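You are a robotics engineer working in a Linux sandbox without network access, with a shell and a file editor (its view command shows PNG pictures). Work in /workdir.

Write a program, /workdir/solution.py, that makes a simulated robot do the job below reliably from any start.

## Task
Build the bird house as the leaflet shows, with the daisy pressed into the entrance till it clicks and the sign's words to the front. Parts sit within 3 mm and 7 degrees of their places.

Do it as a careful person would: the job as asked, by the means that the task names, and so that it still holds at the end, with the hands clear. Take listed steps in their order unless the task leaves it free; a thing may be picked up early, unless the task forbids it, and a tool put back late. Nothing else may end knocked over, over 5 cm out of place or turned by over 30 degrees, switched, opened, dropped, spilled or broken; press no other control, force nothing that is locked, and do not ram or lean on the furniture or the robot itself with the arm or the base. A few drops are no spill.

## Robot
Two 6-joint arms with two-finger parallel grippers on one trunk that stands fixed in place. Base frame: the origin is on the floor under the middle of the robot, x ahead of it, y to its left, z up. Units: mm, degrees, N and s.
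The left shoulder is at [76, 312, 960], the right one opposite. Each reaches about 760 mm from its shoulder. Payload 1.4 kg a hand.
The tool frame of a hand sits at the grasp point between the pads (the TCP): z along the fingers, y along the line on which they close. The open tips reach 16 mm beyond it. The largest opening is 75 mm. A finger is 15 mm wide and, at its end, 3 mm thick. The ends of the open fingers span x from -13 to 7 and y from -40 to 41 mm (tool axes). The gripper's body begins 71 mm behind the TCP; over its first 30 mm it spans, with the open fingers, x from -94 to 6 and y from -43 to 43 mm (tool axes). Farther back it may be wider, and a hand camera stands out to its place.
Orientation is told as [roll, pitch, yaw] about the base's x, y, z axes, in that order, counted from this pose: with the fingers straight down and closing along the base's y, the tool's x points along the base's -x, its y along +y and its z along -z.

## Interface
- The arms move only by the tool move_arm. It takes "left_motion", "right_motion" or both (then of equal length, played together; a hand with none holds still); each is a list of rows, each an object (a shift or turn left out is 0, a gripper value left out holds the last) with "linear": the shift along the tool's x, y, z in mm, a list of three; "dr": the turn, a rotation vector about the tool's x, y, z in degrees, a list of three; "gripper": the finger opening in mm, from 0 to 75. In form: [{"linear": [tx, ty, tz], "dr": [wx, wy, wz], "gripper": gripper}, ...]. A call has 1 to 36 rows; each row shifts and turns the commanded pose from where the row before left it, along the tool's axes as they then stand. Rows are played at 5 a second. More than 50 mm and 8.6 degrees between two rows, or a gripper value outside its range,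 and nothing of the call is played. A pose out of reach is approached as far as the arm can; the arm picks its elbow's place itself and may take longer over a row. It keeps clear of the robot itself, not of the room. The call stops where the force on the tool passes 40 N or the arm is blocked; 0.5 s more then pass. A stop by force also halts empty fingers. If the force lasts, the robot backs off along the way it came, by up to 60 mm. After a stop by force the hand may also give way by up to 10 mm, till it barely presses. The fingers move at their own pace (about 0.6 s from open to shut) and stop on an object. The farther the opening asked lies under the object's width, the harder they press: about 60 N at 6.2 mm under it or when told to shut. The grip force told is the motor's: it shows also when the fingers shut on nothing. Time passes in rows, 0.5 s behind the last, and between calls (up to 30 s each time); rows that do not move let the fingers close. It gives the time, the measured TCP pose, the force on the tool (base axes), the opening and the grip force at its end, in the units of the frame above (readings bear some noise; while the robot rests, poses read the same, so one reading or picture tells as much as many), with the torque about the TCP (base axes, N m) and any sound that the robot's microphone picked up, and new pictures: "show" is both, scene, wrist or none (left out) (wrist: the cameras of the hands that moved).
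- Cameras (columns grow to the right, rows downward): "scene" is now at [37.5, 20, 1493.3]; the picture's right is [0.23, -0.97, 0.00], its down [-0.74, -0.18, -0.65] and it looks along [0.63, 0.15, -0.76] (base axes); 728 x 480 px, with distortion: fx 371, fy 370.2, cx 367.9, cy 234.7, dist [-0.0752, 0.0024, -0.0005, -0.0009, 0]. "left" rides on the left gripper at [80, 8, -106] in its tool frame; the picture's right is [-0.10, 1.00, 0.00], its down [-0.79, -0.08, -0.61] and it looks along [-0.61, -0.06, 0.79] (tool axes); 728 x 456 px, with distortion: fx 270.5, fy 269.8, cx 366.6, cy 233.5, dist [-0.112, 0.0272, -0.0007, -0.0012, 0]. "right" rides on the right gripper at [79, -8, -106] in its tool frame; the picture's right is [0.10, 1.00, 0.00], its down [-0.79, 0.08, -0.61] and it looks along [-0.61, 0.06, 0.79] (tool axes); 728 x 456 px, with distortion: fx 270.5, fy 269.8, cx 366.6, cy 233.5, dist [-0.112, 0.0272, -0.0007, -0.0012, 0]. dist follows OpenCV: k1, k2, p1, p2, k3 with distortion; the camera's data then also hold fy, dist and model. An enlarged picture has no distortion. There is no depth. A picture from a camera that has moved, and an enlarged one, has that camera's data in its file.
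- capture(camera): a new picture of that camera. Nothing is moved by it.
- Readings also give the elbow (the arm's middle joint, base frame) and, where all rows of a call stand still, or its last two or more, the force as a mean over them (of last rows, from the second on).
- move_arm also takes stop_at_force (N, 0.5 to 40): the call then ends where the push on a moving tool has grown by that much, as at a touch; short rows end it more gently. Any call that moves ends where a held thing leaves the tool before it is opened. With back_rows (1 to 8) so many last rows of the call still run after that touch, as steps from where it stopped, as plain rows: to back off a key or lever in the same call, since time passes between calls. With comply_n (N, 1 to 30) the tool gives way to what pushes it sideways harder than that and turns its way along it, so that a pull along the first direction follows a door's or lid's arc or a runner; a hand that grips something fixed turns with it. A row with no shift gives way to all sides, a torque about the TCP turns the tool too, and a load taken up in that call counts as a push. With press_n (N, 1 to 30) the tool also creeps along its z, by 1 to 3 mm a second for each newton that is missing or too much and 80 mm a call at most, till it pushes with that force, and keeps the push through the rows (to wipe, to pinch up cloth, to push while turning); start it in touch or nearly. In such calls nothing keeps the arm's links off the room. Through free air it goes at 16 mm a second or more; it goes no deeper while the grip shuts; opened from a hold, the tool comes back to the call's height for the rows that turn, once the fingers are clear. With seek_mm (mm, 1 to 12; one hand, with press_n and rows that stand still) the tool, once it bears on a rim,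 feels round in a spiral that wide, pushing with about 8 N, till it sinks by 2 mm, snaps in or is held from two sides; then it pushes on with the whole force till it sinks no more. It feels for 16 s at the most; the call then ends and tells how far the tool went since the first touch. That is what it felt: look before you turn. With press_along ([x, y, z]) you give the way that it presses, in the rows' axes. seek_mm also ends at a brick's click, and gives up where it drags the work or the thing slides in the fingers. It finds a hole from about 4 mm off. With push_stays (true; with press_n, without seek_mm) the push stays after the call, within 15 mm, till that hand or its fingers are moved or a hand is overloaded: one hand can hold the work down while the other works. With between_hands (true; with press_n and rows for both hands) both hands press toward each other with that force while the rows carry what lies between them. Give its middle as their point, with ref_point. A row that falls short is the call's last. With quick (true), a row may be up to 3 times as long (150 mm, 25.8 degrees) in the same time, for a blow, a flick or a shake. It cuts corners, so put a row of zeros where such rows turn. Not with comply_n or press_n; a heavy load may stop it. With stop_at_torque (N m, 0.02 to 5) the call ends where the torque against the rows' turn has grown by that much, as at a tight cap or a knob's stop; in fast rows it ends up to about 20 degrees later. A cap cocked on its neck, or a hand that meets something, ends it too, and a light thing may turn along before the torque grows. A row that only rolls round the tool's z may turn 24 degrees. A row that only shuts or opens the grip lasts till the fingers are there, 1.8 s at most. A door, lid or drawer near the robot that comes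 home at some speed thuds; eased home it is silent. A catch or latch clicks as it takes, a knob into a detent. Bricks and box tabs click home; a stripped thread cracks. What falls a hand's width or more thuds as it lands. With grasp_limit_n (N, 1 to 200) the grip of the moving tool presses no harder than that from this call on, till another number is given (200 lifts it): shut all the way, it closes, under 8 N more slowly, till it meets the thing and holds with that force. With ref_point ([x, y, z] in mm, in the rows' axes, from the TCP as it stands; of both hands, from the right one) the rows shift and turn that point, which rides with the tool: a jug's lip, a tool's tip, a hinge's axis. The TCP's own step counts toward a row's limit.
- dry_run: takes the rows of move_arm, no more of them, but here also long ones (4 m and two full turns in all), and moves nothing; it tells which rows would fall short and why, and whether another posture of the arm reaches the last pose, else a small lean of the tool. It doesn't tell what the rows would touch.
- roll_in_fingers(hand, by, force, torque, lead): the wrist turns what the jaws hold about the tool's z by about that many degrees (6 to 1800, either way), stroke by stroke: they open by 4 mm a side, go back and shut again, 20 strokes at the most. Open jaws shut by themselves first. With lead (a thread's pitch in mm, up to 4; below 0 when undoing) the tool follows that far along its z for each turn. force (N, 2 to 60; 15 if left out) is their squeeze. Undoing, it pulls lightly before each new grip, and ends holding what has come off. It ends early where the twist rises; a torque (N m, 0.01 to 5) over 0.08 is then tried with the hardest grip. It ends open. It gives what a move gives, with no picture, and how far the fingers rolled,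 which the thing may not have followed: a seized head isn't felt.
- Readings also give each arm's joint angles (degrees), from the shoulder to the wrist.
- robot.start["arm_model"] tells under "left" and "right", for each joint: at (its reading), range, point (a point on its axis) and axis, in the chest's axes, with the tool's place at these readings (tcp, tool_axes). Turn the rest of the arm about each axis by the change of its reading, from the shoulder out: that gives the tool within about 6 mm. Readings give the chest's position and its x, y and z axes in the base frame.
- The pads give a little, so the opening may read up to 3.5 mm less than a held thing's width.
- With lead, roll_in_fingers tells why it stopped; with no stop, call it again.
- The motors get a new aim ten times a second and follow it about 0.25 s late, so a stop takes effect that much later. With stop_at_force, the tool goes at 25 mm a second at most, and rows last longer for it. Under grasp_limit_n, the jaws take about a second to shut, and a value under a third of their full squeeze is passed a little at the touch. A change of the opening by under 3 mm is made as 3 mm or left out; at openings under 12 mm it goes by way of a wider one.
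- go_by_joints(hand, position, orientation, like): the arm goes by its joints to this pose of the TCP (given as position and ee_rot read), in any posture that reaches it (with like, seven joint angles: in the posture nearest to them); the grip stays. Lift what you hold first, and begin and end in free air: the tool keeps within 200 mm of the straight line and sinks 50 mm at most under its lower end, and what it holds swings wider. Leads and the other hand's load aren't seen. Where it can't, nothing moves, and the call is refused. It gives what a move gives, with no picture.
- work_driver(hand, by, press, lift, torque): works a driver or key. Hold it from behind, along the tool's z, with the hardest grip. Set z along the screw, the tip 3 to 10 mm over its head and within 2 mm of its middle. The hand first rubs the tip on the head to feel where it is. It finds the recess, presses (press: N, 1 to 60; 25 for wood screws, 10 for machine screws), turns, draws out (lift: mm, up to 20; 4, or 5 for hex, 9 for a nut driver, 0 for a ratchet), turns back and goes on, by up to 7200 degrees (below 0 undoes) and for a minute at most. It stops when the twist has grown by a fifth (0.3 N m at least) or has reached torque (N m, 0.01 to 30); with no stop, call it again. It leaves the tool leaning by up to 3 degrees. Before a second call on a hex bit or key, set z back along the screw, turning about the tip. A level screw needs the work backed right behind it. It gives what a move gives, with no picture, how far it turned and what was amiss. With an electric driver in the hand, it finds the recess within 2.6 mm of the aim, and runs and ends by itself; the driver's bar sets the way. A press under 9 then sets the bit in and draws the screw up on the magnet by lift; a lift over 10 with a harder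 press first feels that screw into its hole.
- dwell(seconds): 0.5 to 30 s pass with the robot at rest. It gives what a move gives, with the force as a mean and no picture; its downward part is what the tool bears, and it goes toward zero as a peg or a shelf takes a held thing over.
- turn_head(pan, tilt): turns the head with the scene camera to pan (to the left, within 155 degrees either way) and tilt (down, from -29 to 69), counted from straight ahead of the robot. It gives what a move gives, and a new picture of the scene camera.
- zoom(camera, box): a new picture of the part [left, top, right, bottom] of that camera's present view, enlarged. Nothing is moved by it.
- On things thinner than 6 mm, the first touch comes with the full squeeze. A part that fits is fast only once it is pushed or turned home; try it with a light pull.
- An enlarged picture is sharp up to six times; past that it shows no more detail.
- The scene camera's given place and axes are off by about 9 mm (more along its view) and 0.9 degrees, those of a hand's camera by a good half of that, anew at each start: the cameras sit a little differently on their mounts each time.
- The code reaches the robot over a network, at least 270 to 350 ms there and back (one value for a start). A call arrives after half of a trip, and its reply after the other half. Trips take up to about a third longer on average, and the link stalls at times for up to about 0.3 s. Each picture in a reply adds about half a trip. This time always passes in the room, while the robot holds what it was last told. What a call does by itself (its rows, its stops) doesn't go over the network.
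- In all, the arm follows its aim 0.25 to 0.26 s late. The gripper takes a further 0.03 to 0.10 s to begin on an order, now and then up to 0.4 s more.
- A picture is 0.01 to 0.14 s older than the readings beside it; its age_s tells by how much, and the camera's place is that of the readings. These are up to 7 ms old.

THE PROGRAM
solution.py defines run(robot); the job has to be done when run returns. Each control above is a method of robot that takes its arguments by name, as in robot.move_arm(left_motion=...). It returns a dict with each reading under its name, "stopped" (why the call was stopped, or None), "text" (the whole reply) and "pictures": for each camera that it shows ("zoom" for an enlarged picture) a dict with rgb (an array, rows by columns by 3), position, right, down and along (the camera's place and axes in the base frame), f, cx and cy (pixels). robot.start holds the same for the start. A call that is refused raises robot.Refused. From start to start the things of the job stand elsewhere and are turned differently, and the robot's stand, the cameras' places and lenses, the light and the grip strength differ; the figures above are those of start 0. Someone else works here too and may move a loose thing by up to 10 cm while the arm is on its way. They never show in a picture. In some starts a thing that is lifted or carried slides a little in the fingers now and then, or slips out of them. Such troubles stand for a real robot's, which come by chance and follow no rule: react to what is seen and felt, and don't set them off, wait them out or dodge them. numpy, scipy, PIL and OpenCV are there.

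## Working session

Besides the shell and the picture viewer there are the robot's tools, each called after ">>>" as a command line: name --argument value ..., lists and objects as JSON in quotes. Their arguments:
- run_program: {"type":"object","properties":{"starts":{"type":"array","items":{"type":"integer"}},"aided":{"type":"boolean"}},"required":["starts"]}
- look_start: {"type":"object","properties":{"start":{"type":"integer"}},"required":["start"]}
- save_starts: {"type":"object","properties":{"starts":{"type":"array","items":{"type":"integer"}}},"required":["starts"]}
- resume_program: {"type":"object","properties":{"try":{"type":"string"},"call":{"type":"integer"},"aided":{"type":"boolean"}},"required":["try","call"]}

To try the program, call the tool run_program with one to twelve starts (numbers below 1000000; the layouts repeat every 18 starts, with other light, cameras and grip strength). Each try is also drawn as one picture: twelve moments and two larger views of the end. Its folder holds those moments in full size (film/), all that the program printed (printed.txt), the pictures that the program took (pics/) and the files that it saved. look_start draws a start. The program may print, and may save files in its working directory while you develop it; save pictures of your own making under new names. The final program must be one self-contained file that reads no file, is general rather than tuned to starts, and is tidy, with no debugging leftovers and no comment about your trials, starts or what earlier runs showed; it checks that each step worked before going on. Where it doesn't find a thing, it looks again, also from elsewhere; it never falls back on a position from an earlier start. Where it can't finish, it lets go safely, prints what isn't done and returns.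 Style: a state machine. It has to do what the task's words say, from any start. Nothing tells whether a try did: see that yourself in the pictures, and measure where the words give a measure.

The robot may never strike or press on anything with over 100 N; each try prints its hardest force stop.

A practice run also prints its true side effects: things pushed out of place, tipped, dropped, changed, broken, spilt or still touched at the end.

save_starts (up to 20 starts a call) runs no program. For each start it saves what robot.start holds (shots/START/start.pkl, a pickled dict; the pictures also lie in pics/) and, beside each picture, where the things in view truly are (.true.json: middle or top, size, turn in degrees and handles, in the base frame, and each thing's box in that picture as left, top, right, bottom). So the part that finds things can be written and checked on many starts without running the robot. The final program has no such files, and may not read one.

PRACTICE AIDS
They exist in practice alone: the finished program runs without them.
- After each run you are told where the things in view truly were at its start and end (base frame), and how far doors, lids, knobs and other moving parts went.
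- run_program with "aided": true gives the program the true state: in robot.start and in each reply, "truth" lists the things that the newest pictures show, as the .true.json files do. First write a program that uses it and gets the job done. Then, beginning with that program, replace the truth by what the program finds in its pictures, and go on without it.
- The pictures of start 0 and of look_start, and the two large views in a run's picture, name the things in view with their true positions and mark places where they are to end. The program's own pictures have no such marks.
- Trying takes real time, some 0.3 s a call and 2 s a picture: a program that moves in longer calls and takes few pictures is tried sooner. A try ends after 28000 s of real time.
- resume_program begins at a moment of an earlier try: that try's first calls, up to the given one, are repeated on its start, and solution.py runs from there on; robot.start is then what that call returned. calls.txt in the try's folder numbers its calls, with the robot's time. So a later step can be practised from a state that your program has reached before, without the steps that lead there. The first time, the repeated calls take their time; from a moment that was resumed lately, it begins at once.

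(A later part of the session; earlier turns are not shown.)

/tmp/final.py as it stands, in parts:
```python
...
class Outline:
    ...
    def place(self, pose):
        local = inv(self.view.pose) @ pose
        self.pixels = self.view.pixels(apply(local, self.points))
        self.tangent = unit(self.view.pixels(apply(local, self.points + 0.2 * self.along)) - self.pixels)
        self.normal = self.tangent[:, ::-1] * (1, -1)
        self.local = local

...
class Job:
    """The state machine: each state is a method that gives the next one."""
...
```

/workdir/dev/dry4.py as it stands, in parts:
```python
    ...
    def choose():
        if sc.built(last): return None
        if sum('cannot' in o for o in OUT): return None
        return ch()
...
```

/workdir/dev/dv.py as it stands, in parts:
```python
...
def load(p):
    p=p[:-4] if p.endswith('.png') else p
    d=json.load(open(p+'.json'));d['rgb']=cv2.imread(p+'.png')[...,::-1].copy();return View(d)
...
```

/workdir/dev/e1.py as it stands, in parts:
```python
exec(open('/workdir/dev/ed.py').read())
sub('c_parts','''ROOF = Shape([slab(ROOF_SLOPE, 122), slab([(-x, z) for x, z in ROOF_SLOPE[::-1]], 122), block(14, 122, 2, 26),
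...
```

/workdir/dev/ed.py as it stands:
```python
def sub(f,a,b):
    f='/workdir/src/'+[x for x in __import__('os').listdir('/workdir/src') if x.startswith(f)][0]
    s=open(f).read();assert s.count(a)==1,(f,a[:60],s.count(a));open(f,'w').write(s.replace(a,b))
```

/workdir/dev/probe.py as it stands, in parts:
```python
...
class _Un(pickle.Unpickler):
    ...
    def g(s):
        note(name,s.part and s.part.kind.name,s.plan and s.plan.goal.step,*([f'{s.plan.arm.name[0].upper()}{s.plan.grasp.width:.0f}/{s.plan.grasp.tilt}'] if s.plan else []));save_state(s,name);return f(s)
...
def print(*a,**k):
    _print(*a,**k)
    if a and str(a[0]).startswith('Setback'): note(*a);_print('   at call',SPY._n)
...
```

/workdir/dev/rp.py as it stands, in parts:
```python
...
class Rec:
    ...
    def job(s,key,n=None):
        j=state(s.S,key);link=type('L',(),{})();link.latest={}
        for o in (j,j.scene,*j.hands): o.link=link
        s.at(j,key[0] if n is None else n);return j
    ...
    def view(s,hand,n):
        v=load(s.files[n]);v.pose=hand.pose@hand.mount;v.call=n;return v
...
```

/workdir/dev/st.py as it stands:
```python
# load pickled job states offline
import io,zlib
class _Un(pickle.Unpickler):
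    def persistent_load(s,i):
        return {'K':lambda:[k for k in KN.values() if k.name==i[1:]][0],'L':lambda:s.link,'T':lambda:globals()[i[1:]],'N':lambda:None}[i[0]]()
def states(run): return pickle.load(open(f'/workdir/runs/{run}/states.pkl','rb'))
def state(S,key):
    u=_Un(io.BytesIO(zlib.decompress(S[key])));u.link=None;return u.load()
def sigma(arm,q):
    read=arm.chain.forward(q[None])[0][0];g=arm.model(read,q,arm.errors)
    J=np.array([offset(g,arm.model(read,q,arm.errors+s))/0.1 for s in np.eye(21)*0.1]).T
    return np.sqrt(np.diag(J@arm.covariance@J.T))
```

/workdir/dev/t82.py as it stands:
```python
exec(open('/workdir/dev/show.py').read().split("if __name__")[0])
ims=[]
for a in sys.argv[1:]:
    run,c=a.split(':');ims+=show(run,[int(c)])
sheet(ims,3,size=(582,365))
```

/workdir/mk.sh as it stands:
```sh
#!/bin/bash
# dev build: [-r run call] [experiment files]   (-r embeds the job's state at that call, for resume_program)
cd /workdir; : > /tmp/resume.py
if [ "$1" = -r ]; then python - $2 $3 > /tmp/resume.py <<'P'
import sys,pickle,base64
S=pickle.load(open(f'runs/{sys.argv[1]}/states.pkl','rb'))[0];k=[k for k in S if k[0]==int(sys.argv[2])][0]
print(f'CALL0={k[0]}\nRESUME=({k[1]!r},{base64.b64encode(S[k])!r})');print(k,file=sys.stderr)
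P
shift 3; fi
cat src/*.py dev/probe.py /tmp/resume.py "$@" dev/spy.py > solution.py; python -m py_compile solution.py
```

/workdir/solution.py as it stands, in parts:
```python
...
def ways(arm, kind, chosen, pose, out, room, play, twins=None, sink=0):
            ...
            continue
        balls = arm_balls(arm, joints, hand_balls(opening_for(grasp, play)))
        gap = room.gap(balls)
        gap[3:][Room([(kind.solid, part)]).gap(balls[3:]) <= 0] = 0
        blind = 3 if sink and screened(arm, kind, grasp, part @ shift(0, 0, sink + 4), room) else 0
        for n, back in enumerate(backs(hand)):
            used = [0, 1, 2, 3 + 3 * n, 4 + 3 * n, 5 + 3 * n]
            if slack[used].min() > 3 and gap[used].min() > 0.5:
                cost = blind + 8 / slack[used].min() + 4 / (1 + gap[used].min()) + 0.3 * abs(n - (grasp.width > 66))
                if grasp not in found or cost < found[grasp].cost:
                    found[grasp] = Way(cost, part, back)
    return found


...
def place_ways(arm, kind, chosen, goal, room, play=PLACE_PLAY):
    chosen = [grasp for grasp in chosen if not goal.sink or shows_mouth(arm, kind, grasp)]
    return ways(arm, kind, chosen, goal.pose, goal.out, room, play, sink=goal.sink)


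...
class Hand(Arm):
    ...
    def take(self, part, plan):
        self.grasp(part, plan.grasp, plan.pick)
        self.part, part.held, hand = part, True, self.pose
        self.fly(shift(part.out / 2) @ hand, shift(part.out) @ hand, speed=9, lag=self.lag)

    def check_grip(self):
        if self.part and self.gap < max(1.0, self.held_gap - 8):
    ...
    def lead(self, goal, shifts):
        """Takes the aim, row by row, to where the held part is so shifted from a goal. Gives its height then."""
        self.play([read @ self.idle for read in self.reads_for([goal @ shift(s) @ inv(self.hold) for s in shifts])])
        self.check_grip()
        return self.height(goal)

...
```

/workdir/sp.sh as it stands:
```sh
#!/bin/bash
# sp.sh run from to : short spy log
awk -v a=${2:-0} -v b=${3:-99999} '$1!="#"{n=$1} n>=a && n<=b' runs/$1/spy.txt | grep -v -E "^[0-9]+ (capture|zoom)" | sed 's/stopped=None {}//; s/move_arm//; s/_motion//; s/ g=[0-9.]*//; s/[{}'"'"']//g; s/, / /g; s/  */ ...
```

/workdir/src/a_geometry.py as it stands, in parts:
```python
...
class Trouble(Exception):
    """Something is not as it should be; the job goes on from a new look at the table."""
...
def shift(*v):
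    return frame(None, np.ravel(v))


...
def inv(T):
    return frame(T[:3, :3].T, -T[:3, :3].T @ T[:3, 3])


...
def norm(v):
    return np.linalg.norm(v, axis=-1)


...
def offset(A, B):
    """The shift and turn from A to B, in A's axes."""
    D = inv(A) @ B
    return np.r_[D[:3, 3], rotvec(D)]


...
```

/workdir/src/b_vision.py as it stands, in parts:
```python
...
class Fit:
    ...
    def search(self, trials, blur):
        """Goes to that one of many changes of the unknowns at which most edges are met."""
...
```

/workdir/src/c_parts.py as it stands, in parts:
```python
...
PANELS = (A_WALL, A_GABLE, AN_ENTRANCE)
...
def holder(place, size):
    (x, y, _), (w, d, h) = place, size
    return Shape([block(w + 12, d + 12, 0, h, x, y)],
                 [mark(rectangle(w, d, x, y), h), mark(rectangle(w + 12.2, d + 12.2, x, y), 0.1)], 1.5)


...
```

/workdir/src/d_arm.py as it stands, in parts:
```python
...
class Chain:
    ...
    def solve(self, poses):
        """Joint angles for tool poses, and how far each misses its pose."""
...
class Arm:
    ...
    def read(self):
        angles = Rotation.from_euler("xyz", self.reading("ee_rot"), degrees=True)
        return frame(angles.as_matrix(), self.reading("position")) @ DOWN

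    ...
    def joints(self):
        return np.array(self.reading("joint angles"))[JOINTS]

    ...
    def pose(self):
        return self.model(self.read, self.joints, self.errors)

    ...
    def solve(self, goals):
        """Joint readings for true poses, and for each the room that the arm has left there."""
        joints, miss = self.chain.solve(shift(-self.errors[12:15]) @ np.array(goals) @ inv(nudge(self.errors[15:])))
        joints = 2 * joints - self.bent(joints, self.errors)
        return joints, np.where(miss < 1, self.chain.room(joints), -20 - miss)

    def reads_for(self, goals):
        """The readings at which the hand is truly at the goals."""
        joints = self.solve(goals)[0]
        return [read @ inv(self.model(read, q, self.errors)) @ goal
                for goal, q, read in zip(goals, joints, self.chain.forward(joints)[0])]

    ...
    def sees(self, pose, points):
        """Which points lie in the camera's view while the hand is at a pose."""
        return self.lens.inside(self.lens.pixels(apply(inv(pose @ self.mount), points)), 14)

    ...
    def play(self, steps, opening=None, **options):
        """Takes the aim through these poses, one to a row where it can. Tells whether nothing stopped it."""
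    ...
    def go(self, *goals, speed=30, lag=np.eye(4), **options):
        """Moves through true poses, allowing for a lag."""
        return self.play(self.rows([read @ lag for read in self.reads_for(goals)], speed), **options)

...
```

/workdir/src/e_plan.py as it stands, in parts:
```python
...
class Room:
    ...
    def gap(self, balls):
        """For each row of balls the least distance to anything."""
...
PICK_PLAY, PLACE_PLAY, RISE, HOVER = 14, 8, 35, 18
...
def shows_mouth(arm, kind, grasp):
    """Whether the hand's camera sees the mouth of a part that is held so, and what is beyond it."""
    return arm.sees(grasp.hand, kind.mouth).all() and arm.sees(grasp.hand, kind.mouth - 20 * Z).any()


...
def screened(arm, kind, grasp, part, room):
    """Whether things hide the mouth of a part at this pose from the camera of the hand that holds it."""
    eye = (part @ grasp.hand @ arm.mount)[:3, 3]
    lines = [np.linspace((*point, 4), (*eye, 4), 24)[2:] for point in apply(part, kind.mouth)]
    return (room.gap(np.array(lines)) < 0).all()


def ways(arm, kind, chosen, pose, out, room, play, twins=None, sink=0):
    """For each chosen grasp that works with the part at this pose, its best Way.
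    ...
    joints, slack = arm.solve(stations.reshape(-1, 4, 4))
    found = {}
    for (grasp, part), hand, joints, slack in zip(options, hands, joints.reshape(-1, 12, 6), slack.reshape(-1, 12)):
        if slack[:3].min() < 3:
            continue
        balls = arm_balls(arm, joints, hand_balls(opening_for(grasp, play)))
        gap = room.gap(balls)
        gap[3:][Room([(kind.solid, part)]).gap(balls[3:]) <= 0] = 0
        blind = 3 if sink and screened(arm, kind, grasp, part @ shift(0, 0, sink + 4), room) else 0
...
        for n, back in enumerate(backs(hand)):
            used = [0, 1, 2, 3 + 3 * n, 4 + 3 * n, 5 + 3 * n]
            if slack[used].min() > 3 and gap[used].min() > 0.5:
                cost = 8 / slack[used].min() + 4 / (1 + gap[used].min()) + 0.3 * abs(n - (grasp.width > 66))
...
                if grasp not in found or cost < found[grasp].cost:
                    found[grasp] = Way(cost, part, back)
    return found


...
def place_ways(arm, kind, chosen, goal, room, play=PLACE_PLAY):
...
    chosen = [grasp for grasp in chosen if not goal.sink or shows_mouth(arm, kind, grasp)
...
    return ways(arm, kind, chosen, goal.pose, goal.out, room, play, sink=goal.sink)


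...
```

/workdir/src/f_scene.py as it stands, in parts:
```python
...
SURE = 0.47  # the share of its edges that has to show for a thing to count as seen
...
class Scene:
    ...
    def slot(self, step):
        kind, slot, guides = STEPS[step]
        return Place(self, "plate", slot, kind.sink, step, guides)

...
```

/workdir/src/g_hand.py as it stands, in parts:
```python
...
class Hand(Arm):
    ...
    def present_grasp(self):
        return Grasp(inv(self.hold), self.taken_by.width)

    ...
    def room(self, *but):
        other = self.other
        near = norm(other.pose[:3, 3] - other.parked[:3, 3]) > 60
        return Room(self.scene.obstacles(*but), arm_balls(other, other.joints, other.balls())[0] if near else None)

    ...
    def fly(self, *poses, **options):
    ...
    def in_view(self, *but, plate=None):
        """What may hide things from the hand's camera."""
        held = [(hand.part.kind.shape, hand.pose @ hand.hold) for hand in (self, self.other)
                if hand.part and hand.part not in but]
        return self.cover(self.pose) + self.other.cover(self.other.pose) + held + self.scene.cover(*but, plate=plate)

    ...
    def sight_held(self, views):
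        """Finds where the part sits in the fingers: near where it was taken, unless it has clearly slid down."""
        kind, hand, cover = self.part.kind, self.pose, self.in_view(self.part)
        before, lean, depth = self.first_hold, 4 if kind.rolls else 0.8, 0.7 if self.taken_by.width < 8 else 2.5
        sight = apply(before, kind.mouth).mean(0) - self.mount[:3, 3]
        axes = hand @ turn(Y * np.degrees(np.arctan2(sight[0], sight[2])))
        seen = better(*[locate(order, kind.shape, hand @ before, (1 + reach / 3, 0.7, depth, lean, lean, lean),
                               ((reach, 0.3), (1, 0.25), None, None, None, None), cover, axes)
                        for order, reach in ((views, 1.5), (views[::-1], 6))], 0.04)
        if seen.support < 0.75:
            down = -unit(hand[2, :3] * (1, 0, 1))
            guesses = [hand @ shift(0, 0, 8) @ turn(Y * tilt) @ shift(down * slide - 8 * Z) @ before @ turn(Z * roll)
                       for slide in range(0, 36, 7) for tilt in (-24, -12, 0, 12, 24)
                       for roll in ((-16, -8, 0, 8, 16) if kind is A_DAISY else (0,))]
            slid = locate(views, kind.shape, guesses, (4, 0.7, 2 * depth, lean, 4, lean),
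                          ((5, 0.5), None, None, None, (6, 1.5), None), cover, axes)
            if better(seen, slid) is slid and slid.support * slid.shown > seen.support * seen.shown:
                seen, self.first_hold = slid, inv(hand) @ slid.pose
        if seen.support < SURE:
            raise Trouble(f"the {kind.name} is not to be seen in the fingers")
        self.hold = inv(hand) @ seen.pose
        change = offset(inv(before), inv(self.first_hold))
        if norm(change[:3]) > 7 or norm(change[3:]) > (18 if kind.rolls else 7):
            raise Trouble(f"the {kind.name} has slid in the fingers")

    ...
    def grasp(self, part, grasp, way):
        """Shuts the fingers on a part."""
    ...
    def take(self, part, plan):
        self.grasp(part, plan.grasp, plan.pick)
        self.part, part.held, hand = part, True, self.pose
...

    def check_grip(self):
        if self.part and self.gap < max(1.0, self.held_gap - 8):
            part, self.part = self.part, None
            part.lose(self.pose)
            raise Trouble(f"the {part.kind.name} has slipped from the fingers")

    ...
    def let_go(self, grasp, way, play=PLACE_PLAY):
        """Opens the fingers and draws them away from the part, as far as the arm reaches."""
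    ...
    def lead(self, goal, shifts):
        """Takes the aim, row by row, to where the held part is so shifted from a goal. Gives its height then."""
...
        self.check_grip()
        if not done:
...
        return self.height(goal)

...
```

```bash
cd /workdir && python - <<'E'
exec(open('/workdir/dev/ed.py').read())
sub('g_hand','''        self.fly(shift(part.out / 2) @ hand, shift(part.out) @ hand, speed=9, lag=self.lag)

''','''        lifted, lag = shift(part.out) @ hand, self.lag
        self.fly(shift(part.out / 2) @ hand, lifted, speed=9, lag=lag)
        if part.kind in PANELS and norm((lifted - self.pose)[:3, 3]) > 14:
            self.go(hand, speed=5, lag=lag)
            self.idle = lag
            self.let_go(plan.grasp, plan.pick, PICK_PLAY)
            raise Trouble(f"the {part.kind.name} binds where it stands")

''')
sub('g_hand','''        self.play([read @ self.idle for read in self.reads_for([goal @ shift(s) @ inv(self.hold) for s in shifts])])
        self.check_grip()
''','''        reads = self.reads_for([goal @ shift(step) @ inv(self.hold) for step in shifts])
        done = self.play([read @ self.idle for read in reads])
        self.check_grip()
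        if not done:
            raise Trouble(f"the {self.name} arm does not get the {self.part.kind.name} to its place")
''')
sub('e_plan','''    chosen = [grasp for grasp in chosen if not goal.sink or shows_mouth(arm, kind, grasp)]
''','''    """For a part that is in the hand already it has to do if some of its mouth is in view."""
    chosen = [grasp for grasp in chosen if not goal.sink or shows_mouth(arm, kind, grasp)
              or arm.part and arm.sees(grasp.hand, kind.mouth).any()]
''')
sub('e_plan','''        blind = 3 if sink and screened(arm, kind, grasp, part @ shift(0, 0, sink + 4), room) else 0
''','''        blind = 3 if sink and screened(arm, kind, grasp, part @ shift(0, 0, sink + 4), room) else 0
        stretched = max(0, 45 - joints[:3, 2].min()) / 15 if sink else 0
''')
sub('e_plan','''                cost = blind + 8 / slack[used].min() + 4 / (1 + gap[used].min()) + 0.3 * abs(n - (grasp.width > 66))
''','''                cost = 8 / slack[used].min() + 4 / (1 + gap[used].min()) + 0.3 * abs(n - (grasp.width > 66))
                cost += blind + stretched
''')
E
cat > dev/t89.py <<'E'
# compares the plans of recorded states with those of the present source
exec(open('/workdir/dev/rp.py').read())
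import sys
for run in sys.argv[1:]:
    R=Rec(run);keys=[k for k in R.keys if k[1]!='held']
    for k,key in enumerate(keys[:-1]):
        if key[1]=='choose':
            nxt=[q for q in keys[k+1:k+3] if q[1] in('pick','steady')]
            if not nxt or nxt[0][0]!=key[0]: continue
            old=state(R.S,nxt[0]).plan;j=R.job(key);r=j.choose();new=j.plan
            f=lambda p:p and f'{p.arm.name[0]}{p.grasp.width:.0f}/{p.grasp.tilt}->{p.goal.step} c={p.cost:.1f} el={p.arm.solve([shift(p.goal.out)@p.place.part@p.grasp.hand])[0][0,2]:.0f}'
            a,b=f(old),f(new)
            if not b or a.split()[0]!=b.split()[0] or abs(old.cost-new.cost)>0.3: print(run,key[0],j.part.kind.name,a,' => ',b,flush=True)
E
(python dev/t89.py 044_start245 044_start241 042_start212 042_start213 042_start214 042_start215 042_start216 042_start217 > /tmp/a.txt 2>&1 &) ; timeout 500 python dev/t89.py 042_start218 042_start219 042_start220 042_start221 042_start222 042_start223 044_start236 044_start239; cat /tmp/a.txt
```

```text
042_start218 576 roof r14/40->12 c=1.5 el=39  =>  r14/50->12 c=1.6 el=62
042_start222 349 plain gable l71/30->6 c=2.2 el=43  =>  l71/40->6 c=2.3 el=66
042_start223 369 plain gable l71/40->6 c=2.8 el=33  =>  l71/40->6 c=3.6 el=33
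044_start236 145 post l20/20->0 c=1.0 el=48  =>  l20/30->0 c=0.9 el=51
044_start236 231 post l20/40->1 c=1.0 el=100  =>  l20/30->1 c=0.7 el=86
044_start236 282 post l20/40->3 c=0.9 el=120  =>  l20/30->3 c=0.6 el=109
044_start236 782 roof r14/40->12 c=1.5 el=41  =>  r14/50->12 c=1.6 el=63
044_start236 806 roof r14/0.0->12 c=1.2 el=29  =>  r14/0.0->12 c=2.3 el=29
044_start239 692 bird r53/40->13 c=2.5 el=40  =>  r53/50->13 c=2.7 el=62
044_start245 168 post l20/40->0 c=1.8 el=32  =>  l20/50->0 c=2.1 el=52
044_start245 420 post r20/50->0 c=1.6 el=79  =>  r20/40->0 c=1.4 el=70
044_start245 1008 side wall l4/30->5 c=5.3 el=64  =>  None
044_start241 375 plain gable l71/40->6 c=3.0 el=32  =>  l71/40->6 c=3.9 el=32
042_start213 141 post l20/20->0 c=1.3 el=41  =>  l20/30->0 c=1.3 el=50
042_start213 501 sign r6/20->9 c=3.0 el=37  =>  r48/50->9 c=3.1 el=82
042_start214 243 side wall l71/40->4 c=2.5 el=43  =>  r71/40->4 c=2.5 el=75
042_start215 115 post l20/20->0 c=1.3 el=39  =>  l20/30->0 c=1.4 el=63
```

```bash
cd /workdir && cat > dev/t90.py <<'E'
exec(open('/workdir/dev/rp.py').read())
R=Rec('044_start245');print([k for k in R.keys if 1000<k[0]<1025])
key=[k for k in R.keys if k[0]==1008 and k[1]=='choose'][0];j=R.job(key);print(j.holder.setbacks,j.fruitless,j.choose(),j.plan)
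h=j.holder;k=h.part.kind;g=h.present_grasp();pl=j.scene.slot(5)
print(shows_mouth(h,k,g),ways(h,k,[g],pl.pose,pl.out,h.room(),PLACE_PLAY,sink=pl.sink),h.solve([pl.pose@t@g.hand for t in k.twins]))
E
python dev/t90.py; grep -n "" runs/043_start229/spy.txt | sed -n '806,850p' | cut -c1-200 | grep -v "capture\|zoom"
```

```text
[(1008, 'choose'), (1008, 'pick'), (1017, 'steady'), (1017, 'carry'), (1021, 'held'), (1021, 'recover'), (1021, 'survey')]
808:#   mouth [[3.5, 0.7, 41.8], [3.5, 0.2, 42.0]] rot [-0.  -0.3 -0.8] lag [-1.4 -0.3 -0.2]
809:# insert fence 11 R5/30
810:600 move_arm {'right_motion': 5} t=1185.0 p=[359.1, -114.9, 830.9] r=[2.2, -30.7, 88.1] f=[-2.7, -0.6, 0.5] gap=4.2 g=53.9 stopped=None {}
811:601 move_arm {'right_motion': 4} t=1186.7 p=[360.2, -114.4, 822.3] r=[2.1, -30.7, 88.2] f=[0.5, -0.7, 0.6] gap=4.2 g=54.0 stopped=None {}
814:#   mouth [[-1.8, 1.0, 11.7], [-1.8, 1.2, 11.7]] rot [0.1 0.  0.4] lag [0.5 1.3 0.7]
815:604 move_arm {'right_motion': 1} t=1190.3 p=[357.5, -115.8, 820.7] r=[2.4, -30.6, 87.6] f=[1.5, 0.7, -0.6] gap=4.2 g=53.7 stopped=None {}
816:605 move_arm {'right_motion': 4} t=1192.0 p=[359.2, -115.8, 813.4] r=[2.2, -30.8, 87.7] f=[-1.6, -1.4, 0.3] gap=4.2 g=54.4 stopped=None {}
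819:# Setback: the fence has slid in the fingers.
820:# recover fence 11 R5/30
821:608 move_arm {'right_motion': 4} t=1195.9 p=[359.0, -115.5, 813.5] r=[2.1, -30.8, 87.8] f=[0.2, 0.1, -0.6] gap=4.2 g=53.9 stopped=None {}
822:609 move_arm {'right_motion': 5} t=1197.8 p=[356.9, -117.1, 827.3] r=[2.8, -30.5, 87.4] f=[3.9, 1.8, -1.0] gap=4.2 g=53.9 stopped=None {}
823:# survey fence 11 R5/30
824:610 move_arm {'right_motion': 36} t=1206.9 p=[264.5, -478.5, 992.8] r=[4.2, -7.5, -27.6] f=[-2.6, 3.4, -2.2] gap=4.2 g=53.6 stopped=None {}
825:611 move_arm {'right_motion': 7} t=1209.1 p=[194.8, -524.1, 1018.2] r=[0.4, -5.0, -54.9] f=[1.5, -1.0, 1.7] gap=4.2 g=53.7 stopped=None {}
826:612 turn_head {'pan': 0, 'tilt': 52} t=1210.5 p=[194.8, -524.1, 1018.1] r=[0.4, -5.0, -54.9] f=[0.3, 0.4, 0.2] gap=4.2 g=54.4 stopped=None {}
829:# choose fence None
830:# steady fence 11 R5/0.0
831:# carry fence 11 R5/0.0
832:615 move_arm {'right_motion': 36} t=1221.2 p=[377.3, -171.7, 900.0] r=[2.7, -17.5, 72.1] f=[-4.7, -2.0, -1.0] gap=4.1 g=54.0 stopped=None {}
833:616 move_arm {'right_motion': 4} t=1222.8 p=[358.9, -115.6, 884.4] r=[1.6, -19.7, 87.3] f=[-1.3, -1.7, -0.2] gap=4.1 g=53.6 stopped=None {}
836:#   mouth [[0.5, 0.7, 45.7], [0.5, 0.2, 45.7]] rot [ 0.  -0.1 -0.7] lag [0.1 0.  1.1]
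837:# insert fence 11 R5/0.0
838:619 move_arm {'right_motion': 5} t=1227.2 p=[359.8, -113.7, 858.8] r=[1.2, -19.7, 88.1] f=[-3.0, -2.1, 0.4] gap=4.1 g=54.0 stopped=None {}
839:620 move_arm {'right_motion': 4} t=1228.9 p=[360.0, -114.8, 848.4] r=[1.4, -19.8, 88.2] f=[-0.1, -0.5, 0.5] gap=4.1 g=53.6 stopped=None {}
842:#   mouth [[-1.1, 0.6, 9.6], [-1.1, 0.7, 9.6]] rot [-0.1 -0.1  0.1] lag [0.4 1.4 0.8]
843:623 move_arm {'right_motion': 2} t=1232.8 p=[358.4, -115.9, 849.7] r=[1.7, -19.6, 88.0] f=[2.6, 2.2, 0.3] gap=4.1 g=53.8 stopped=None {}
844:624 move_arm {'right_motion': 4} t=1234.5 p=[358.7, -115.7, 842.6] r=[1.3, -19.8, 88.2] f=[0.3, -0.6, 0.8] gap=4.1 g=53.6 stopped=None {}
847:#   mouth [[0.2, -0.4, 3.9], [0.2, -0.0, 4.1]] rot [ 0.7 -0.3  0.6] lag [0.7 0.9 1.1]
848:627 move_arm {'right_motion': 4} t=1238.8 p=[359.3, -115.5, 836.2] r=[2.1, -20.2, 87.5] f=[0.0, -0.4, 1.0] gap=4.1 g=54.1 stopped=None {}
849:#   lead -2.6 -> [-0.4 -0.4 -2.3 -0.1  0.1  0.2]
850:628 move_arm {'right_motion': 2} t=1240.0 p=[359.7, -115.2, 833.6] r=[2.1, -20.2, 87.4] f=[-0.2, 0.4, 0.1] gap=4.1 g=54.1 stopped=None {}Traceback (most recent call last):
  File "/workdir/dev/t90.py", line 3, in <module>
    key=[k for k in R.keys if k[0]==1008 and k[1]=='choose'][0];j=R.job(key);print(j.holder.setbacks,j.fruitless,j.choose(),j.plan)
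                                                                                   ^^^^^^^^^^^^^^^^^
AttributeError: 'NoneType' object has no attribute 'setbacks'
```

```bash
cd /workdir && cat > dev/t90.py <<'E'
exec(open('/workdir/dev/rp.py').read())
R=Rec('044_start245')
key=[k for k in R.keys if k[0]==1008 and k[1]=='choose'][0];j=R.job(key)
try: print(j.fruitless,j.choose(),j.plan)
except Trouble as t: print(t)
E
python dev/t90.py
cat > dev/t91.py <<'E'
# all looks at held parts with a wide search: near and slid supports
exec(open('/workdir/dev/rp.py').read())
import os
for d in sorted(glob.glob('/workdir/runs/03[6-9]*')+glob.glob('/workdir/runs/04[2-9]*')):
    run=d.split('/')[-1]
    if not os.path.exists(d+'/states.pkl'): continue
    L=pickle.load(open(d+'/log.pkl','rb'));V=open(d+'/vision.txt').read().split('\n')
    n=0;st='';S={};lastslide=''
    for l in open(d+'/spy.txt'):
        if l[0]!='#': n=int(l.split()[0]);S[n]=(st,lastslide)
        elif l.split()[1] in('carry','insert'): st=l[2:].strip()
        elif l.split()[1]=='pick': lastslide='';st=''
        elif l.split()[1]=='SLIDE': lastslide=l[2:].strip()
    by=collections.defaultdict(list)
    for e,v in zip(L,V): by[e[0],e[1]].append((e,v))
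    for (n,name),es in by.items():
        if name in S.get(n,('',))[0] and len(es)>=3 and es[0][0][6] is not None and len(es[0][0][2])==2 and np.allclose(es[2][0][6],es[0][0][6]) and es[2][0][4] is not None and norm(es[0][0][6][:3,3]-es[0][0][3][:3,3])>3:
            g=lambda e:(e[0][5],float(re.search(r'n=(\d+)',e[1]).group(1)))
            a,b,c=map(g,es[:3]);near=b if b[0]>a[0]+.04 else a
            took=c[0]>near[0]+.1 and c[0]*c[1]>near[0]*near[1]
            if took or (near[0]<.55): print(run,n,*S[n],'| near %.2f/%d slid %.2f/%d'%(*near,*c),'TOOK' if took else '',offset(es[0][0][3],es[2][0][4]).round(1))
E
python dev/t91.py > /tmp/o.txt; wc -l /tmp/o.txt; grep -v "^044" /tmp/o.txt | cut -c1-170 | head -70
```

```text
7 <bound method Job.set_right of <__main__.Job object at 0x7efd9c720c20>> None
78 /tmp/o.txt
036_start128 450 carry daisy 8 R30/-10  | near 0.54/663 slid 0.63/684  [-0.8  1.3  1.3  0.4  0.3  9.1]
036_start130 67 carry post 3 L20/20  | near 0.68/139 slid 0.85/138 TOOK [ 2.1  0.2 -1.7  0.2 -1.8  0.1]
036_start130 180 insert post 1 L20/20  | near 0.65/142 slid 0.79/144 TOOK [ 2.1  0.1 -2.5  0.1 -1.3  0.2]
036_start130 344 carry plain gable 6 L71/40  | near 0.66/71 slid 0.93/72 TOOK [ 1.4 -1.7  0.1 -3.3 -0.8 -0.2]
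036_start133 419 carry entrance gable 7 L71/40  | near 0.63/212 slid 0.85/212 TOOK [-0.4 -0.   1.7 -3.7  0.3  0.2]
036_start142 258 carry side wall 4 L71/40  | near 0.59/63 slid 0.97/62 TOOK [ 0.4 -0.   0.1  2.9 -0.3  0.1]
038_start145 706 carry bird 13 R14/40  | near 0.64/207 slid 0.83/213 TOOK [-1.3 -0.1 -5.8 -0.3  3.7 -0. ]
038_start153 245 carry side wall 4 L71/40  | near 0.57/66 slid 0.90/65 TOOK [-0.2 -0.4 -0.8  2.6  0.   0.3]
038_start154 343 carry plain gable 6 L71/40  | near 0.71/71 slid 0.92/71 TOOK [-1.9 -1.6  0.6 -2.4  0.9 -0.3]
038_start154 459 carry daisy 8 R30/-10  | near 0.48/684 slid 0.74/664 TOOK [-0.8  3.2  0.4  0.9  0.3 -9.4]
039_start155 158 carry post 0 R20/50  | near 0.66/128 slid 0.90/124 TOOK [ 2.6 -0.4  5.4 -0.3 -1.4 -0.2]
039_start160 240 carry side wall 4 L71/40  | near 0.53/65 slid 0.93/64 TOOK [-0.6 -0.  -0.3  3.   0.3  0.4]
039_start160 395 carry entrance gable 7 L71/40  | near 0.63/187 slid 0.86/187 TOOK [ 0.8 -0.4  0.7 -3.6 -0.3 -0.1]
039_start164 692 insert bird None R14/45  | near 0.67/160 slid 0.80/182 TOOK [-6.3 -0.   2.6  0.6  0.6 -0.4]
042_start214 411 carry entrance gable 7 L71/40  | near 0.69/196 slid 0.82/196 TOOK [-0.   0.5  0.7  2.5  0.1  0.5]
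042_start219 369 carry plain gable 6 L71/40  | near 0.65/66 slid 0.86/65 TOOK [-0.7  0.1 -0.6  2.4  0.3 -0.3]
042_start222 267 carry side wall 4 L71/30  | near 0.55/64 slid 0.79/63 TOOK [ 0.4  1.2 -0.3  3.6 -0.3  0.2]
042_start223 449 carry entrance gable 7 L71/40  | near 0.70/214 slid 0.89/221 TOOK [-0.8  0.8  0.3  3.   0.5  0.1]
043_start225 728 insert bird 13 R14/60  | near 0.55/186 slid 0.65/206 TOOK [  4.3   0.1   0.7  -0.4 -23.3   1.1]
043_start225 929 insert bird 13 R14/0.0  | near 0.54/174 slid 0.58/203  [-4.2 -0.2 -0.4 -1.3 12.1  0.5]
043_start226 441 carry daisy 8 R30/-10  | near 0.44/707 slid 0.66/693 TOOK [ -0.7   3.1  -0.   -0.6   0.1 -10.5]
043_start227 184 insert post 0 R20/50  | near 0.73/119 slid 0.83/124 TOOK [ 5.   0.7 -0.8  0.6 -1.1 -0.1]
043_start229 607 insert fence 11 R5/30  | near 0.50/94 slid 0.68/90 TOOK [ -8.8  -0.6 -24.5  -0.4  10.9   0.4]
043_start229 652 insert fence 11 R5/0.0  | near 0.52/131 slid 0.57/112  [-10.9  -0.    6.   -0.1  10.8  -0.1]
043_start229 681 insert fence None R5/0.0  | near 0.50/132 slid 0.52/119  [-3.6  0.   2.6 -0.   1.4  0. ]
043_start229 685 insert fence None R5/0.0  | near 0.51/133 slid 0.54/146  [-7.2  0.  -5.3 -0.1  9.9 -0. ]
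043_start230 679 carry bird 13 R14/40  | near 0.40/171 slid 0.49/183  [ -2.9   0.2  -3.3  -0.4 -12.    1.4]
043_start230 688 carry bird 13 R14/0.0  | near 0.36/183 slid 0.46/155  [  5.1   0.4  -0.5   0.8 -23.    0.5]
043_start230 697 carry bird 13 R14/0.0  | near 0.39/200 slid 0.49/178 TOOK [  2.2   0.5  -1.9   0.4 -23.2   1.9]
043_start232 151 carry post 0 R20/30  | near 0.67/138 slid 0.85/139 TOOK [ 3.1  0.1 -5.   0.1 -1.3 -0. ]
043_start233 70 carry post 3 L20/20  | near 0.70/137 slid 0.85/140 TOOK [ 0.1 -0.  -2.3  0.  -1.4  0. ]
```

```bash
cd /workdir && grep "^044" /tmp/o.txt | cut -c1-190; python dev/t82.py 043_start229:602 043_start229:603 043_start229:606 043_start229:607 044_start238:690 044_start238:691
```

```text
044_start236 70 carry post 2 L20/30 SLIDE post 12.0 -0.0 | near 0.54/131 slid 0.86/145 TOOK [  1.4   1.2 -12.3   0.8  -0.1   0.2]
044_start236 455 carry plain gable 6 L71/40 SLIDE plain gable 4.7 8.2 | near 0.15/72 slid 0.93/81 TOOK [ -0.3 -17.   -2.4  -8.5   0.1   0.2]
044_start236 534 insert entrance gable 7 L71/30 SLIDE entrance gable 6.6 -0.0 | near 0.42/200 slid 0.88/214 TOOK [ 1.5 -0.1 -5.7  0.4 -0.6  0.1]
044_start236 745 carry fence 11 R64/35 SLIDE fence 1.7 5.6 | near 0.62/319 slid 0.75/321 TOOK [ 0.1 -1.2 -2.3 -5.5  0.1  0. ]
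044_start236 795 carry roof 12 R14/40 SLIDE roof 8.7 1.9 | near 0.30/190 slid 0.77/198 TOOK [ 0.2 -1.1 -9.5 -1.8 -0.2 -0.2]
044_start237 505 carry sign 9 R6/20 SLIDE sign 11.6 -4.5 | near 0.33/206 slid 0.81/237 TOOK [  5.   -0.3 -12.1  -0.2  -4.3  -0.2]
044_start238 200 carry post 1 L20/20 SLIDE post 3.8 -0.0 | near 0.64/136 slid 0.77/130 TOOK [ 2.8  0.1 -5.9  0.  -1.6 -0. ]
044_start238 244 carry post 2 L20/30 SLIDE post 12.5 -2.5 | near 0.48/130 slid 0.86/141 TOOK [ -0.7   0.  -14.9   0.    1.2   0.1]
044_start238 691 insert fence None R5/30  | near 0.55/134 slid 0.66/159 TOOK [  5.3   0.1  -4.1  -0.1 -10.6   0.2]
044_start238 792 insert fence None R5/0.0  | near 0.55/169 slid 0.57/160  [ 5.   0.2 -4.1  0.4 -9.3  0.2]
044_start238 1036 insert fence None R5/0.0  | near 0.53/143 slid 0.54/108  [-17.5  -0.3  -7.5  -0.   23.8  -0.1]
044_start238 1043 insert fence None R5/0.0  | near 0.52/143 slid 0.60/104  [-17.3  -0.3  -8.4  -0.   24.   -0.1]
044_start238 1063 insert fence None R5/0.0  | near 0.55/145 slid 0.56/109  [-17.5  -0.3  -7.7  -0.1  23.9  -0.1]
044_start238 1096 insert fence None R5/0.0  | near 0.52/145 slid 0.54/112  [-18.1  -0.2  -7.1  -0.   24.7  -0.2]
044_start238 1103 insert fence None R5/0.0  | near 0.51/145 slid 0.52/111  [-17.4  -0.2  -7.6  -0.1  23.4  -0.2]
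044_start238 1117 insert fence None R5/0.0  | near 0.54/143 slid 0.57/107  [-17.3  -0.3  -8.2  -0.1  24.   -0.1]
044_start238 1124 insert fence None R5/0.0  | near 0.54/135 slid 0.60/84  [ 26.1   0.2 -38.5   0.1 -23.7   0.2]
044_start238 1138 insert fence None R5/0.0  | near 0.51/143 slid 0.55/102  [-17.6  -0.3  -7.5  -0.   23.9  -0.1]
044_start238 1225 insert fence None R5/0.0  | near 0.55/139 slid 0.52/112  [-13.2   0.   -4.3   0.3  23.4   0.3]
044_start238 1246 insert fence None R5/0.0  | near 0.53/145 slid 0.54/121  [ -8.1  -0.  -10.2   0.3  13.8   0.3]
044_start238 1281 insert fence None R5/0.0  | near 0.50/138 slid 0.56/98  [-17.8  -0.1  -7.9   0.2  24.7   0.5]
044_start238 1295 insert fence None R5/0.0  | near 0.52/156 slid 0.52/116  [-13.8   0.2  -3.9   0.3  24.1   0.3]
044_start238 1302 insert fence None R5/0.0  | near 0.53/144 slid 0.59/106  [-17.7  -0.3  -7.5  -0.1  24.1  -0.1]
044_start238 1309 insert fence None R5/0.0  | near 0.55/151 slid 0.59/111  [-17.2  -0.3  -8.4  -0.1  24.1  -0. ]
044_start239 606 carry fence 11 R5/40 SLIDE fence 9.7 -2.3 | near 0.53/141 slid 0.64/213 TOOK [ 15.    0.  -10.9   0.1 -23.5  -0.5]
044_start239 616 carry fence None R5/0.0 SLIDE fence 9.7 -2.3 | near 0.57/215 slid 0.70/190 TOOK [-12.9  -0.1   6.2   0.1  25.9   0. ]
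044_start239 662 carry roof 12 R14/40 SLIDE roof 4.8 -2.5 | near 0.51/192 slid 0.75/188 TOOK [ 0.1 -0.1 -5.5  2.5 -0.2 -0.2]
044_start240 214 carry post 2 L20/30 SLIDE post 23.6 0.0 | near 0.52/128 slid 0.87/151 TOOK [  0.8   1.1 -23.4   0.6  -0.5   0.1]
044_start240 580 carry fence None R5/30 SLIDE fence 12.9 -2.6 | near 0.50/125 slid 0.68/178 TOOK [  1.2  -0.2 -13.7  -0.2  -1.9  -0.2]
044_start241 136 carry post 0 L20/40 SLIDE post 19.5 0.0 | near 0.47/156 slid 0.74/181 TOOK [  0.9   1.1 -19.8   0.6  -0.4   0.4]
044_start241 218 carry post 2 L20/30 SLIDE post 12.2 4.1 | near 0.46/137 slid 0.82/145 TOOK [  7.2   0.4 -12.6   0.3  -3.9   0.1]
044_start241 277 carry side wall 4 L71/45  | near 0.55/68 slid 0.96/67 TOOK [ 0.4 -0.4 -0.4  3.1 -0.3  0.2]
044_start241 387 carry plain gable 6 L71/40 SLIDE plain gable 7.0 -6.1 | near 0.28/72 slid 0.93/68 TOOK [-0.3 10.1 -7.5  5.2  0.1 -0.8]
044_start242 175 carry post 0 L20/40 SLIDE post 14.5 8.3 | near 0.55/131 slid 0.86/149 TOOK [ 15.4   0.1 -14.4   0.1  -9.    0.3]
044_start242 359 carry side wall 5 L71/40  | near 0.59/68 slid 0.79/70 TOOK [-0.3 -1.8 -0.5  2.2  0.2  0.1]
044_start243 568 carry daisy 8 R30/-20  | near 0.43/674 slid 0.73/652 TOOK [-0.2  0.5 -0.8  1.2  0.5 17. ]
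044_start244 352 carry plain gable 6 L71/40 SLIDE plain gable 8.0 1.3 | near 0.46/70 slid 0.95/73 TOOK [ 0.  -3.3 -8.  -1.6 -0.1 -0.8]
044_start244 589 carry fence 10 R64/40 SLIDE fence 2.2 4.5 | near 0.62/306 slid 0.73/322 TOOK [-0.4 -1.8 -2.8 -6.3  1.2 -0.1]
044_start245 479 carry post 1 L20/30 SLIDE post 3.7 -0.0 | near 0.65/163 slid 0.81/163 TOOK [ 1.9  1.2 -4.8  0.8 -1.   0.5]
044_start245 527 carry post 3 L20/30 SLIDE post 20.0 -0.0 | near 0.44/149 slid 0.79/175 TOOK [  1.7  -0.2 -21.3  -0.1  -0.1   0.2]
044_start245 678 insert side wall None L71/70  | near 0.70/56 slid 0.86/57 TOOK [-0.3  0.1 -1.9 -1.1  0.2  0.1]
044_start245 1021 carry side wall 5 L4/30 SLIDE side wall 3.0 5.8 | near 0.48/69 slid 0.78/71 TOOK [10.7 -0.5 -0.3 -0.2 -9.   0.1]
044_start246 764 carry sign 9 R6/20 SLIDE sign 11.6 -4.5 | near 0.50/203 slid 0.68/237 TOOK [  3.1  -0.1 -12.   -0.1  -3.6   0.2]
044_start247 70 carry post 2 L20/20 SLIDE post 6.6 3.4 | near 0.69/143 slid 0.89/147 TOOK [ 5.3 -0.2 -6.7  0.  -3.3  0.2]
044_start247 307 carry side wall 5 L71/35 SLIDE side wall 5.0 0.0 | near 0.47/64 slid 0.89/66 TOOK [ 0.2 -0.2 -6.1 -0.1 -0.2 -0.2]
044_start247 357 carry plain gable 6 L71/40 SLIDE plain gable 6.2 0.1 | near 0.62/65 slid 0.93/72 TOOK [ 1.3 -0.6 -5.8 -0.7 -0.7  0.1]
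044_start247 655 carry roof 12 R14/30 SLIDE roof 6.8 -0.0 | near 0.20/210 slid 0.74/217 TOOK [  0.   -0.  -11.3  -0.9  -0.1  -0.1]
```

View /workdir/dev/v.png

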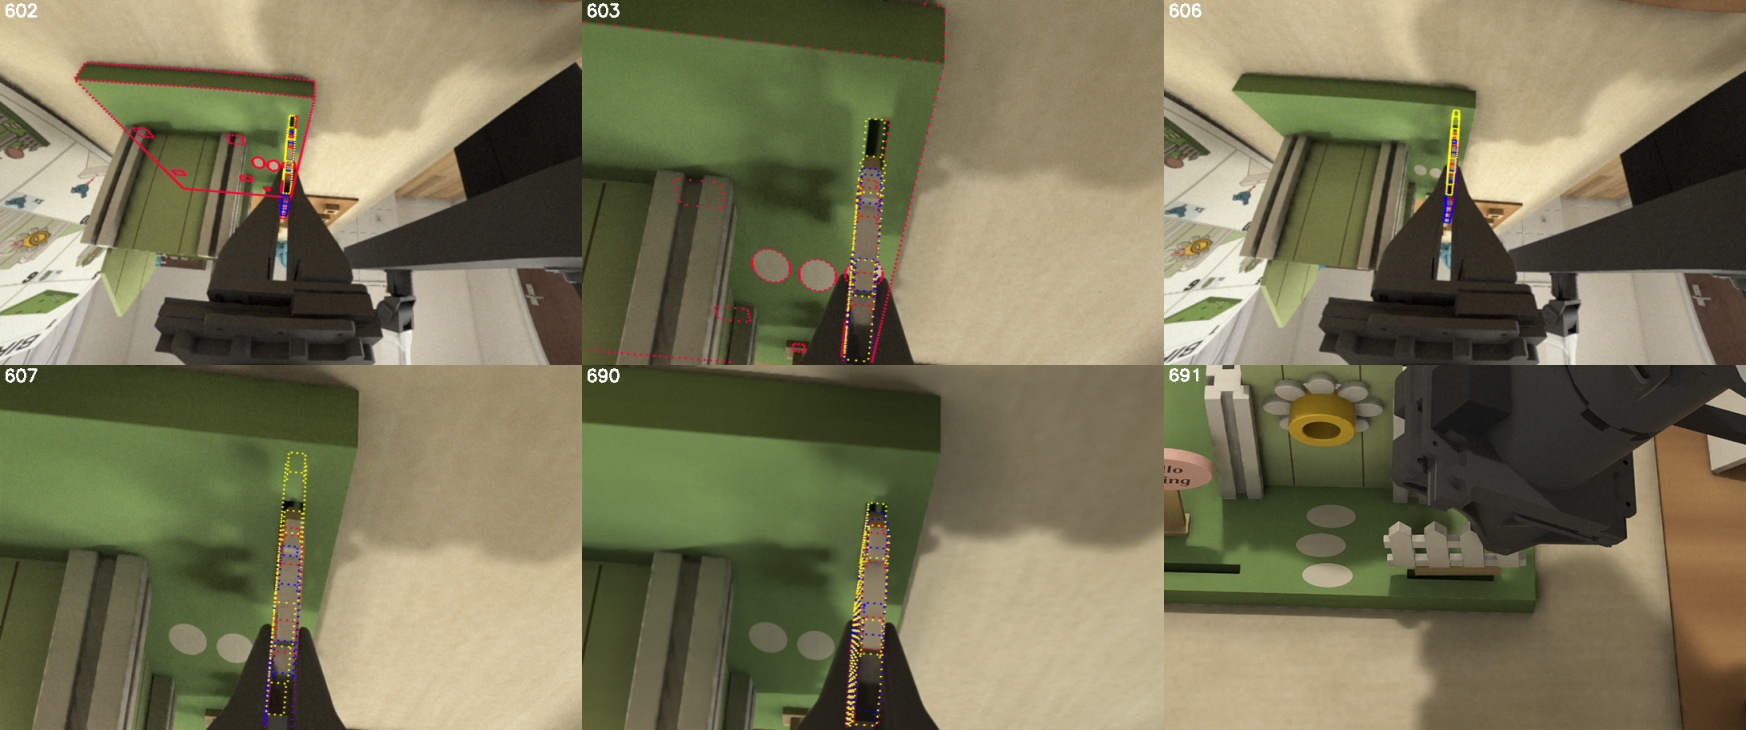

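```bash
cd /workdir && cat > dev/t92.py <<'E'
import glob,re,collections
R=collections.defaultdict(list)
for f in sorted(glob.glob('/workdir/runs/03[6-9]*/spy.txt')+glob.glob('/workdir/runs/04[2-9]*/spy.txt')):
    cur=None
    for l in open(f):
        if l[0]!='#': continue
        w=l.split()
        if w[1]=='insert': cur=[re.sub(r'/.*','',l[9:].strip()),0,0,0];
        elif cur and w[1]=='mouth': cur[1]+=1
        elif cur and w[1]=='rub': cur[2]+=1
        elif cur and w[1] in('release','release_both','Setback:'):
            R[cur[0]].append((cur[1],cur[2],w[1][0],f.split('/')[-2][2:3]+f.split('/')[-2][9:]));cur=None
for k,v in sorted(R.items()):
    v.sort();print(k,len(v),'looks mean %.1f'%(sum(x[0] for x in v)/len(v)),'rubs mean %.1f'%(sum(x[1] for x in v)/len(v)),[x for x in v if x[0]>6][-6:])
E
python dev/t92.py; ./sp.sh 044_start238 640 692 150 | grep "^#"
```

```text
bird 13 L53 2 looks mean 2.5 rubs mean 1.5 []
bird 13 R14 36 looks mean 4.4 rubs mean 1.4 [(8, 4, 'r', '3224'), (9, 4, 'r', '2220'), (12, 5, 'r', '3224'), (21, 11, 'S', '3225'), (21, 13, 'S', '3225')]
bird 13 R53 41 looks mean 2.3 rubs mean 0.6 []
bird None R14 13 looks mean 2.4 rubs mean 0.2 []
bird None R44 6 looks mean 1.7 rubs mean 0.5 []
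bird None R47 7 looks mean 1.0 rubs mean 0.0 []
bird None R53 18 looks mean 2.4 rubs mean 0.7 []
daisy 8 R30 69 looks mean 2.8 rubs mean 0.8 []
entrance gable 7 L71 69 looks mean 2.2 rubs mean 0.0 []
fence 10 L64 23 looks mean 2.0 rubs mean 0.1 []
fence 10 R64 46 looks mean 2.1 rubs mean 0.2 []
fence 11 R5 42 looks mean 2.2 rubs mean 0.3 []
fence 11 R64 28 looks mean 2.1 rubs mean 0.1 []
fence None L5 3 looks mean 2.0 rubs mean 0.3 []
fence None R5 37 looks mean 4.6 rubs mean 2.5 [(9, 6, 'r', '4238'), (21, 17, 'S', '4238'), (21, 18, 'S', '4238'), (21, 18, 'S', '4238'), (21, 18, 'S', '4238')]
plain gable 6 L71 69 looks mean 3.0 rubs mean 0.0 [(8, 0, 'r', '8147')]
post 0 L20 54 looks mean 2.9 rubs mean 0.9 [(21, 13, 'S', '4245')]
post 0 R20 21 looks mean 2.4 rubs mean 0.6 []
post 1 L20 72 looks mean 2.3 rubs mean 0.3 []
post 2 L20 72 looks mean 2.3 rubs mean 0.3 [(10, 5, 'r', '2212')]
post 3 L20 72 looks mean 2.2 rubs mean 0.3 []
post None L20 1 looks mean 2.0 rubs mean 0.0 []
roof 12 R14 71 looks mean 1.9 rubs mean 0.4 [(7, 1, 'r', '4236')]
roof None R14 1 looks mean 1.0 rubs mean 0.0 []
side wall 4 L4 7 looks mean 1.6 rubs mean 0.0 []
side wall 4 L71 65 looks mean 2.2 rubs mean 0.0 []
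side wall 5 L4 2 looks mean 5.5 rubs mean 0.0 []
side wall 5 L71 70 looks mean 2.6 rubs mean 0.0 [(17, 0, 'r', '4245')]
side wall None L71 1 looks mean 21.0 rubs mean 0.0 [(21, 0, 'S', '4245')]
sign 9 L6 4 looks mean 2.8 rubs mean 0.5 []
sign 9 R48 48 looks mean 2.1 rubs mean 0.1 []
sign 9 R6 17 looks mean 3.5 rubs mean 1.1 [(7, 5, 'r', '2213'), (8, 2, 'r', '4237')]
# choose sign None
# plan_righting sign None
# pick fence None R5/30
# steady fence None R5/30
# carry fence None R5/30
# holderr [-0.5 0.2 -0.2 -0.3 -0.1 -0.2]
# mouth [[2.3 0.4 44.3] [2.3 -0.0 44.6]] rot [ 0.2 -0.4 -0.6] lag [-0.6 -1.4 0.9]
# insert fence None R5/30
# holderr [-0.5 0.1 -0.2 -0.2 -0.1 -0.3]
# mouth [[-1.3 2.0 8.7] [-1.3 2.0 8.8]] rot [ 0.2 -0.1 0.1] lag [1.2 1. 2. ]
# holderr [ 0.3 0. 0.1 -0.2 0.1 -0.1]
# mouth [[-0.9 0.4 4.6] [-0.9 0.6 4.6]] rot [0.2 0. 0.3] lag [1.4 1.9 2.4]
# lead -2.6 -> [-0.8 0.8 1.2 0.1 0.2 -0.1]
# rub -5.5 -> [-1.7 -0. 1. 0.4 0.7 -0.2]
# felt [0.0,0.0,1.2]
# holderr [-0.4 0.1 -0.2 -0.2 -0. -0.1]
# mouth [[-0.2 -1.0 4.0] [-0.2 -1.0 3.9]] rot [-0.1 0.2 -0.1] lag [1.8 0.9 1.8]
# felt [0.0,0.0,0.7]
# lead -2.6 -> [ 0. -0.4 0.2 0. -0.1 -0.2]
# rub -5.5 -> [-1.1 0.2 -0.2 0.3 0.2 -0.2]
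# felt [1.3,0.1,0.9]
# holderr [ 0.2 0.2 0.2 -0.2 -0.1 0.2]
# mouth [[0.6 -1.0 5.0] [0.6 -0.6 5.2]] rot [ 0.1 -0.3 0.6] lag [2.1 0.2 1.8]
# felt [2.1,0.1,1.5]
# lead -2.6 -> [-1. 0.4 0.1 0.3 0.2 0. ]
# rub -5.5 -> [-2.5 -0. -0.1 0.1 0.4 0. ]
# felt [0.0,0.0,1.5]
# holderr [ 1.3 0.2 -0.2 0.2 -10.6 0.2]
# Setback: the fence has slid in the fingers.
# recover fence None R5/30
```

```bash
cd /workdir && python - <<'E'
exec(open('/workdir/dev/ed.py').read())
sub('g_hand','''        """Finds where the part sits in the fingers: near where it was taken, unless it has clearly slid down."""
        kind, hand, cover = self.part.kind, self.pose, self.in_view(self.part)
        before, lean, depth = self.first_hold, 4 if kind.rolls else 0.8, 0.7 if self.taken_by.width < 8 else 2.5
''','''        """Finds where the part sits in the fingers: near where it was taken, unless it has clearly slid down.

        A thin part shows edge-on and blends with a slot close under it, so there a poorer fit has to do.
        """
        kind, hand, cover, thin = self.part.kind, self.pose, self.in_view(self.part), self.taken_by.width < 8
        before, lean, depth = self.first_hold, 4 if kind.rolls else 0.8, 0.7 if thin else 2.5
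''')
sub('g_hand','''        if seen.support < 0.75:
            down =''','''        if seen.support < (SURE if thin and self.refuge is not None else 0.75):
            down =''')
E
cat > dev/ex_few.py <<'E'

# dev only: ends after a few more steps
_ch=Job.choose
FEW={'n':0}
def _few(s):
    FEW['n']+=1
    return _ch(s) if FEW['n']<=globals().get('FEWN',4) else None
_few.__name__='choose';Job.choose=_few
E
./mk.sh -r 044_start242 344 dev/ex_few.py; awk 'length>120' src/*.py
```

```text
(344, 'choose')
```

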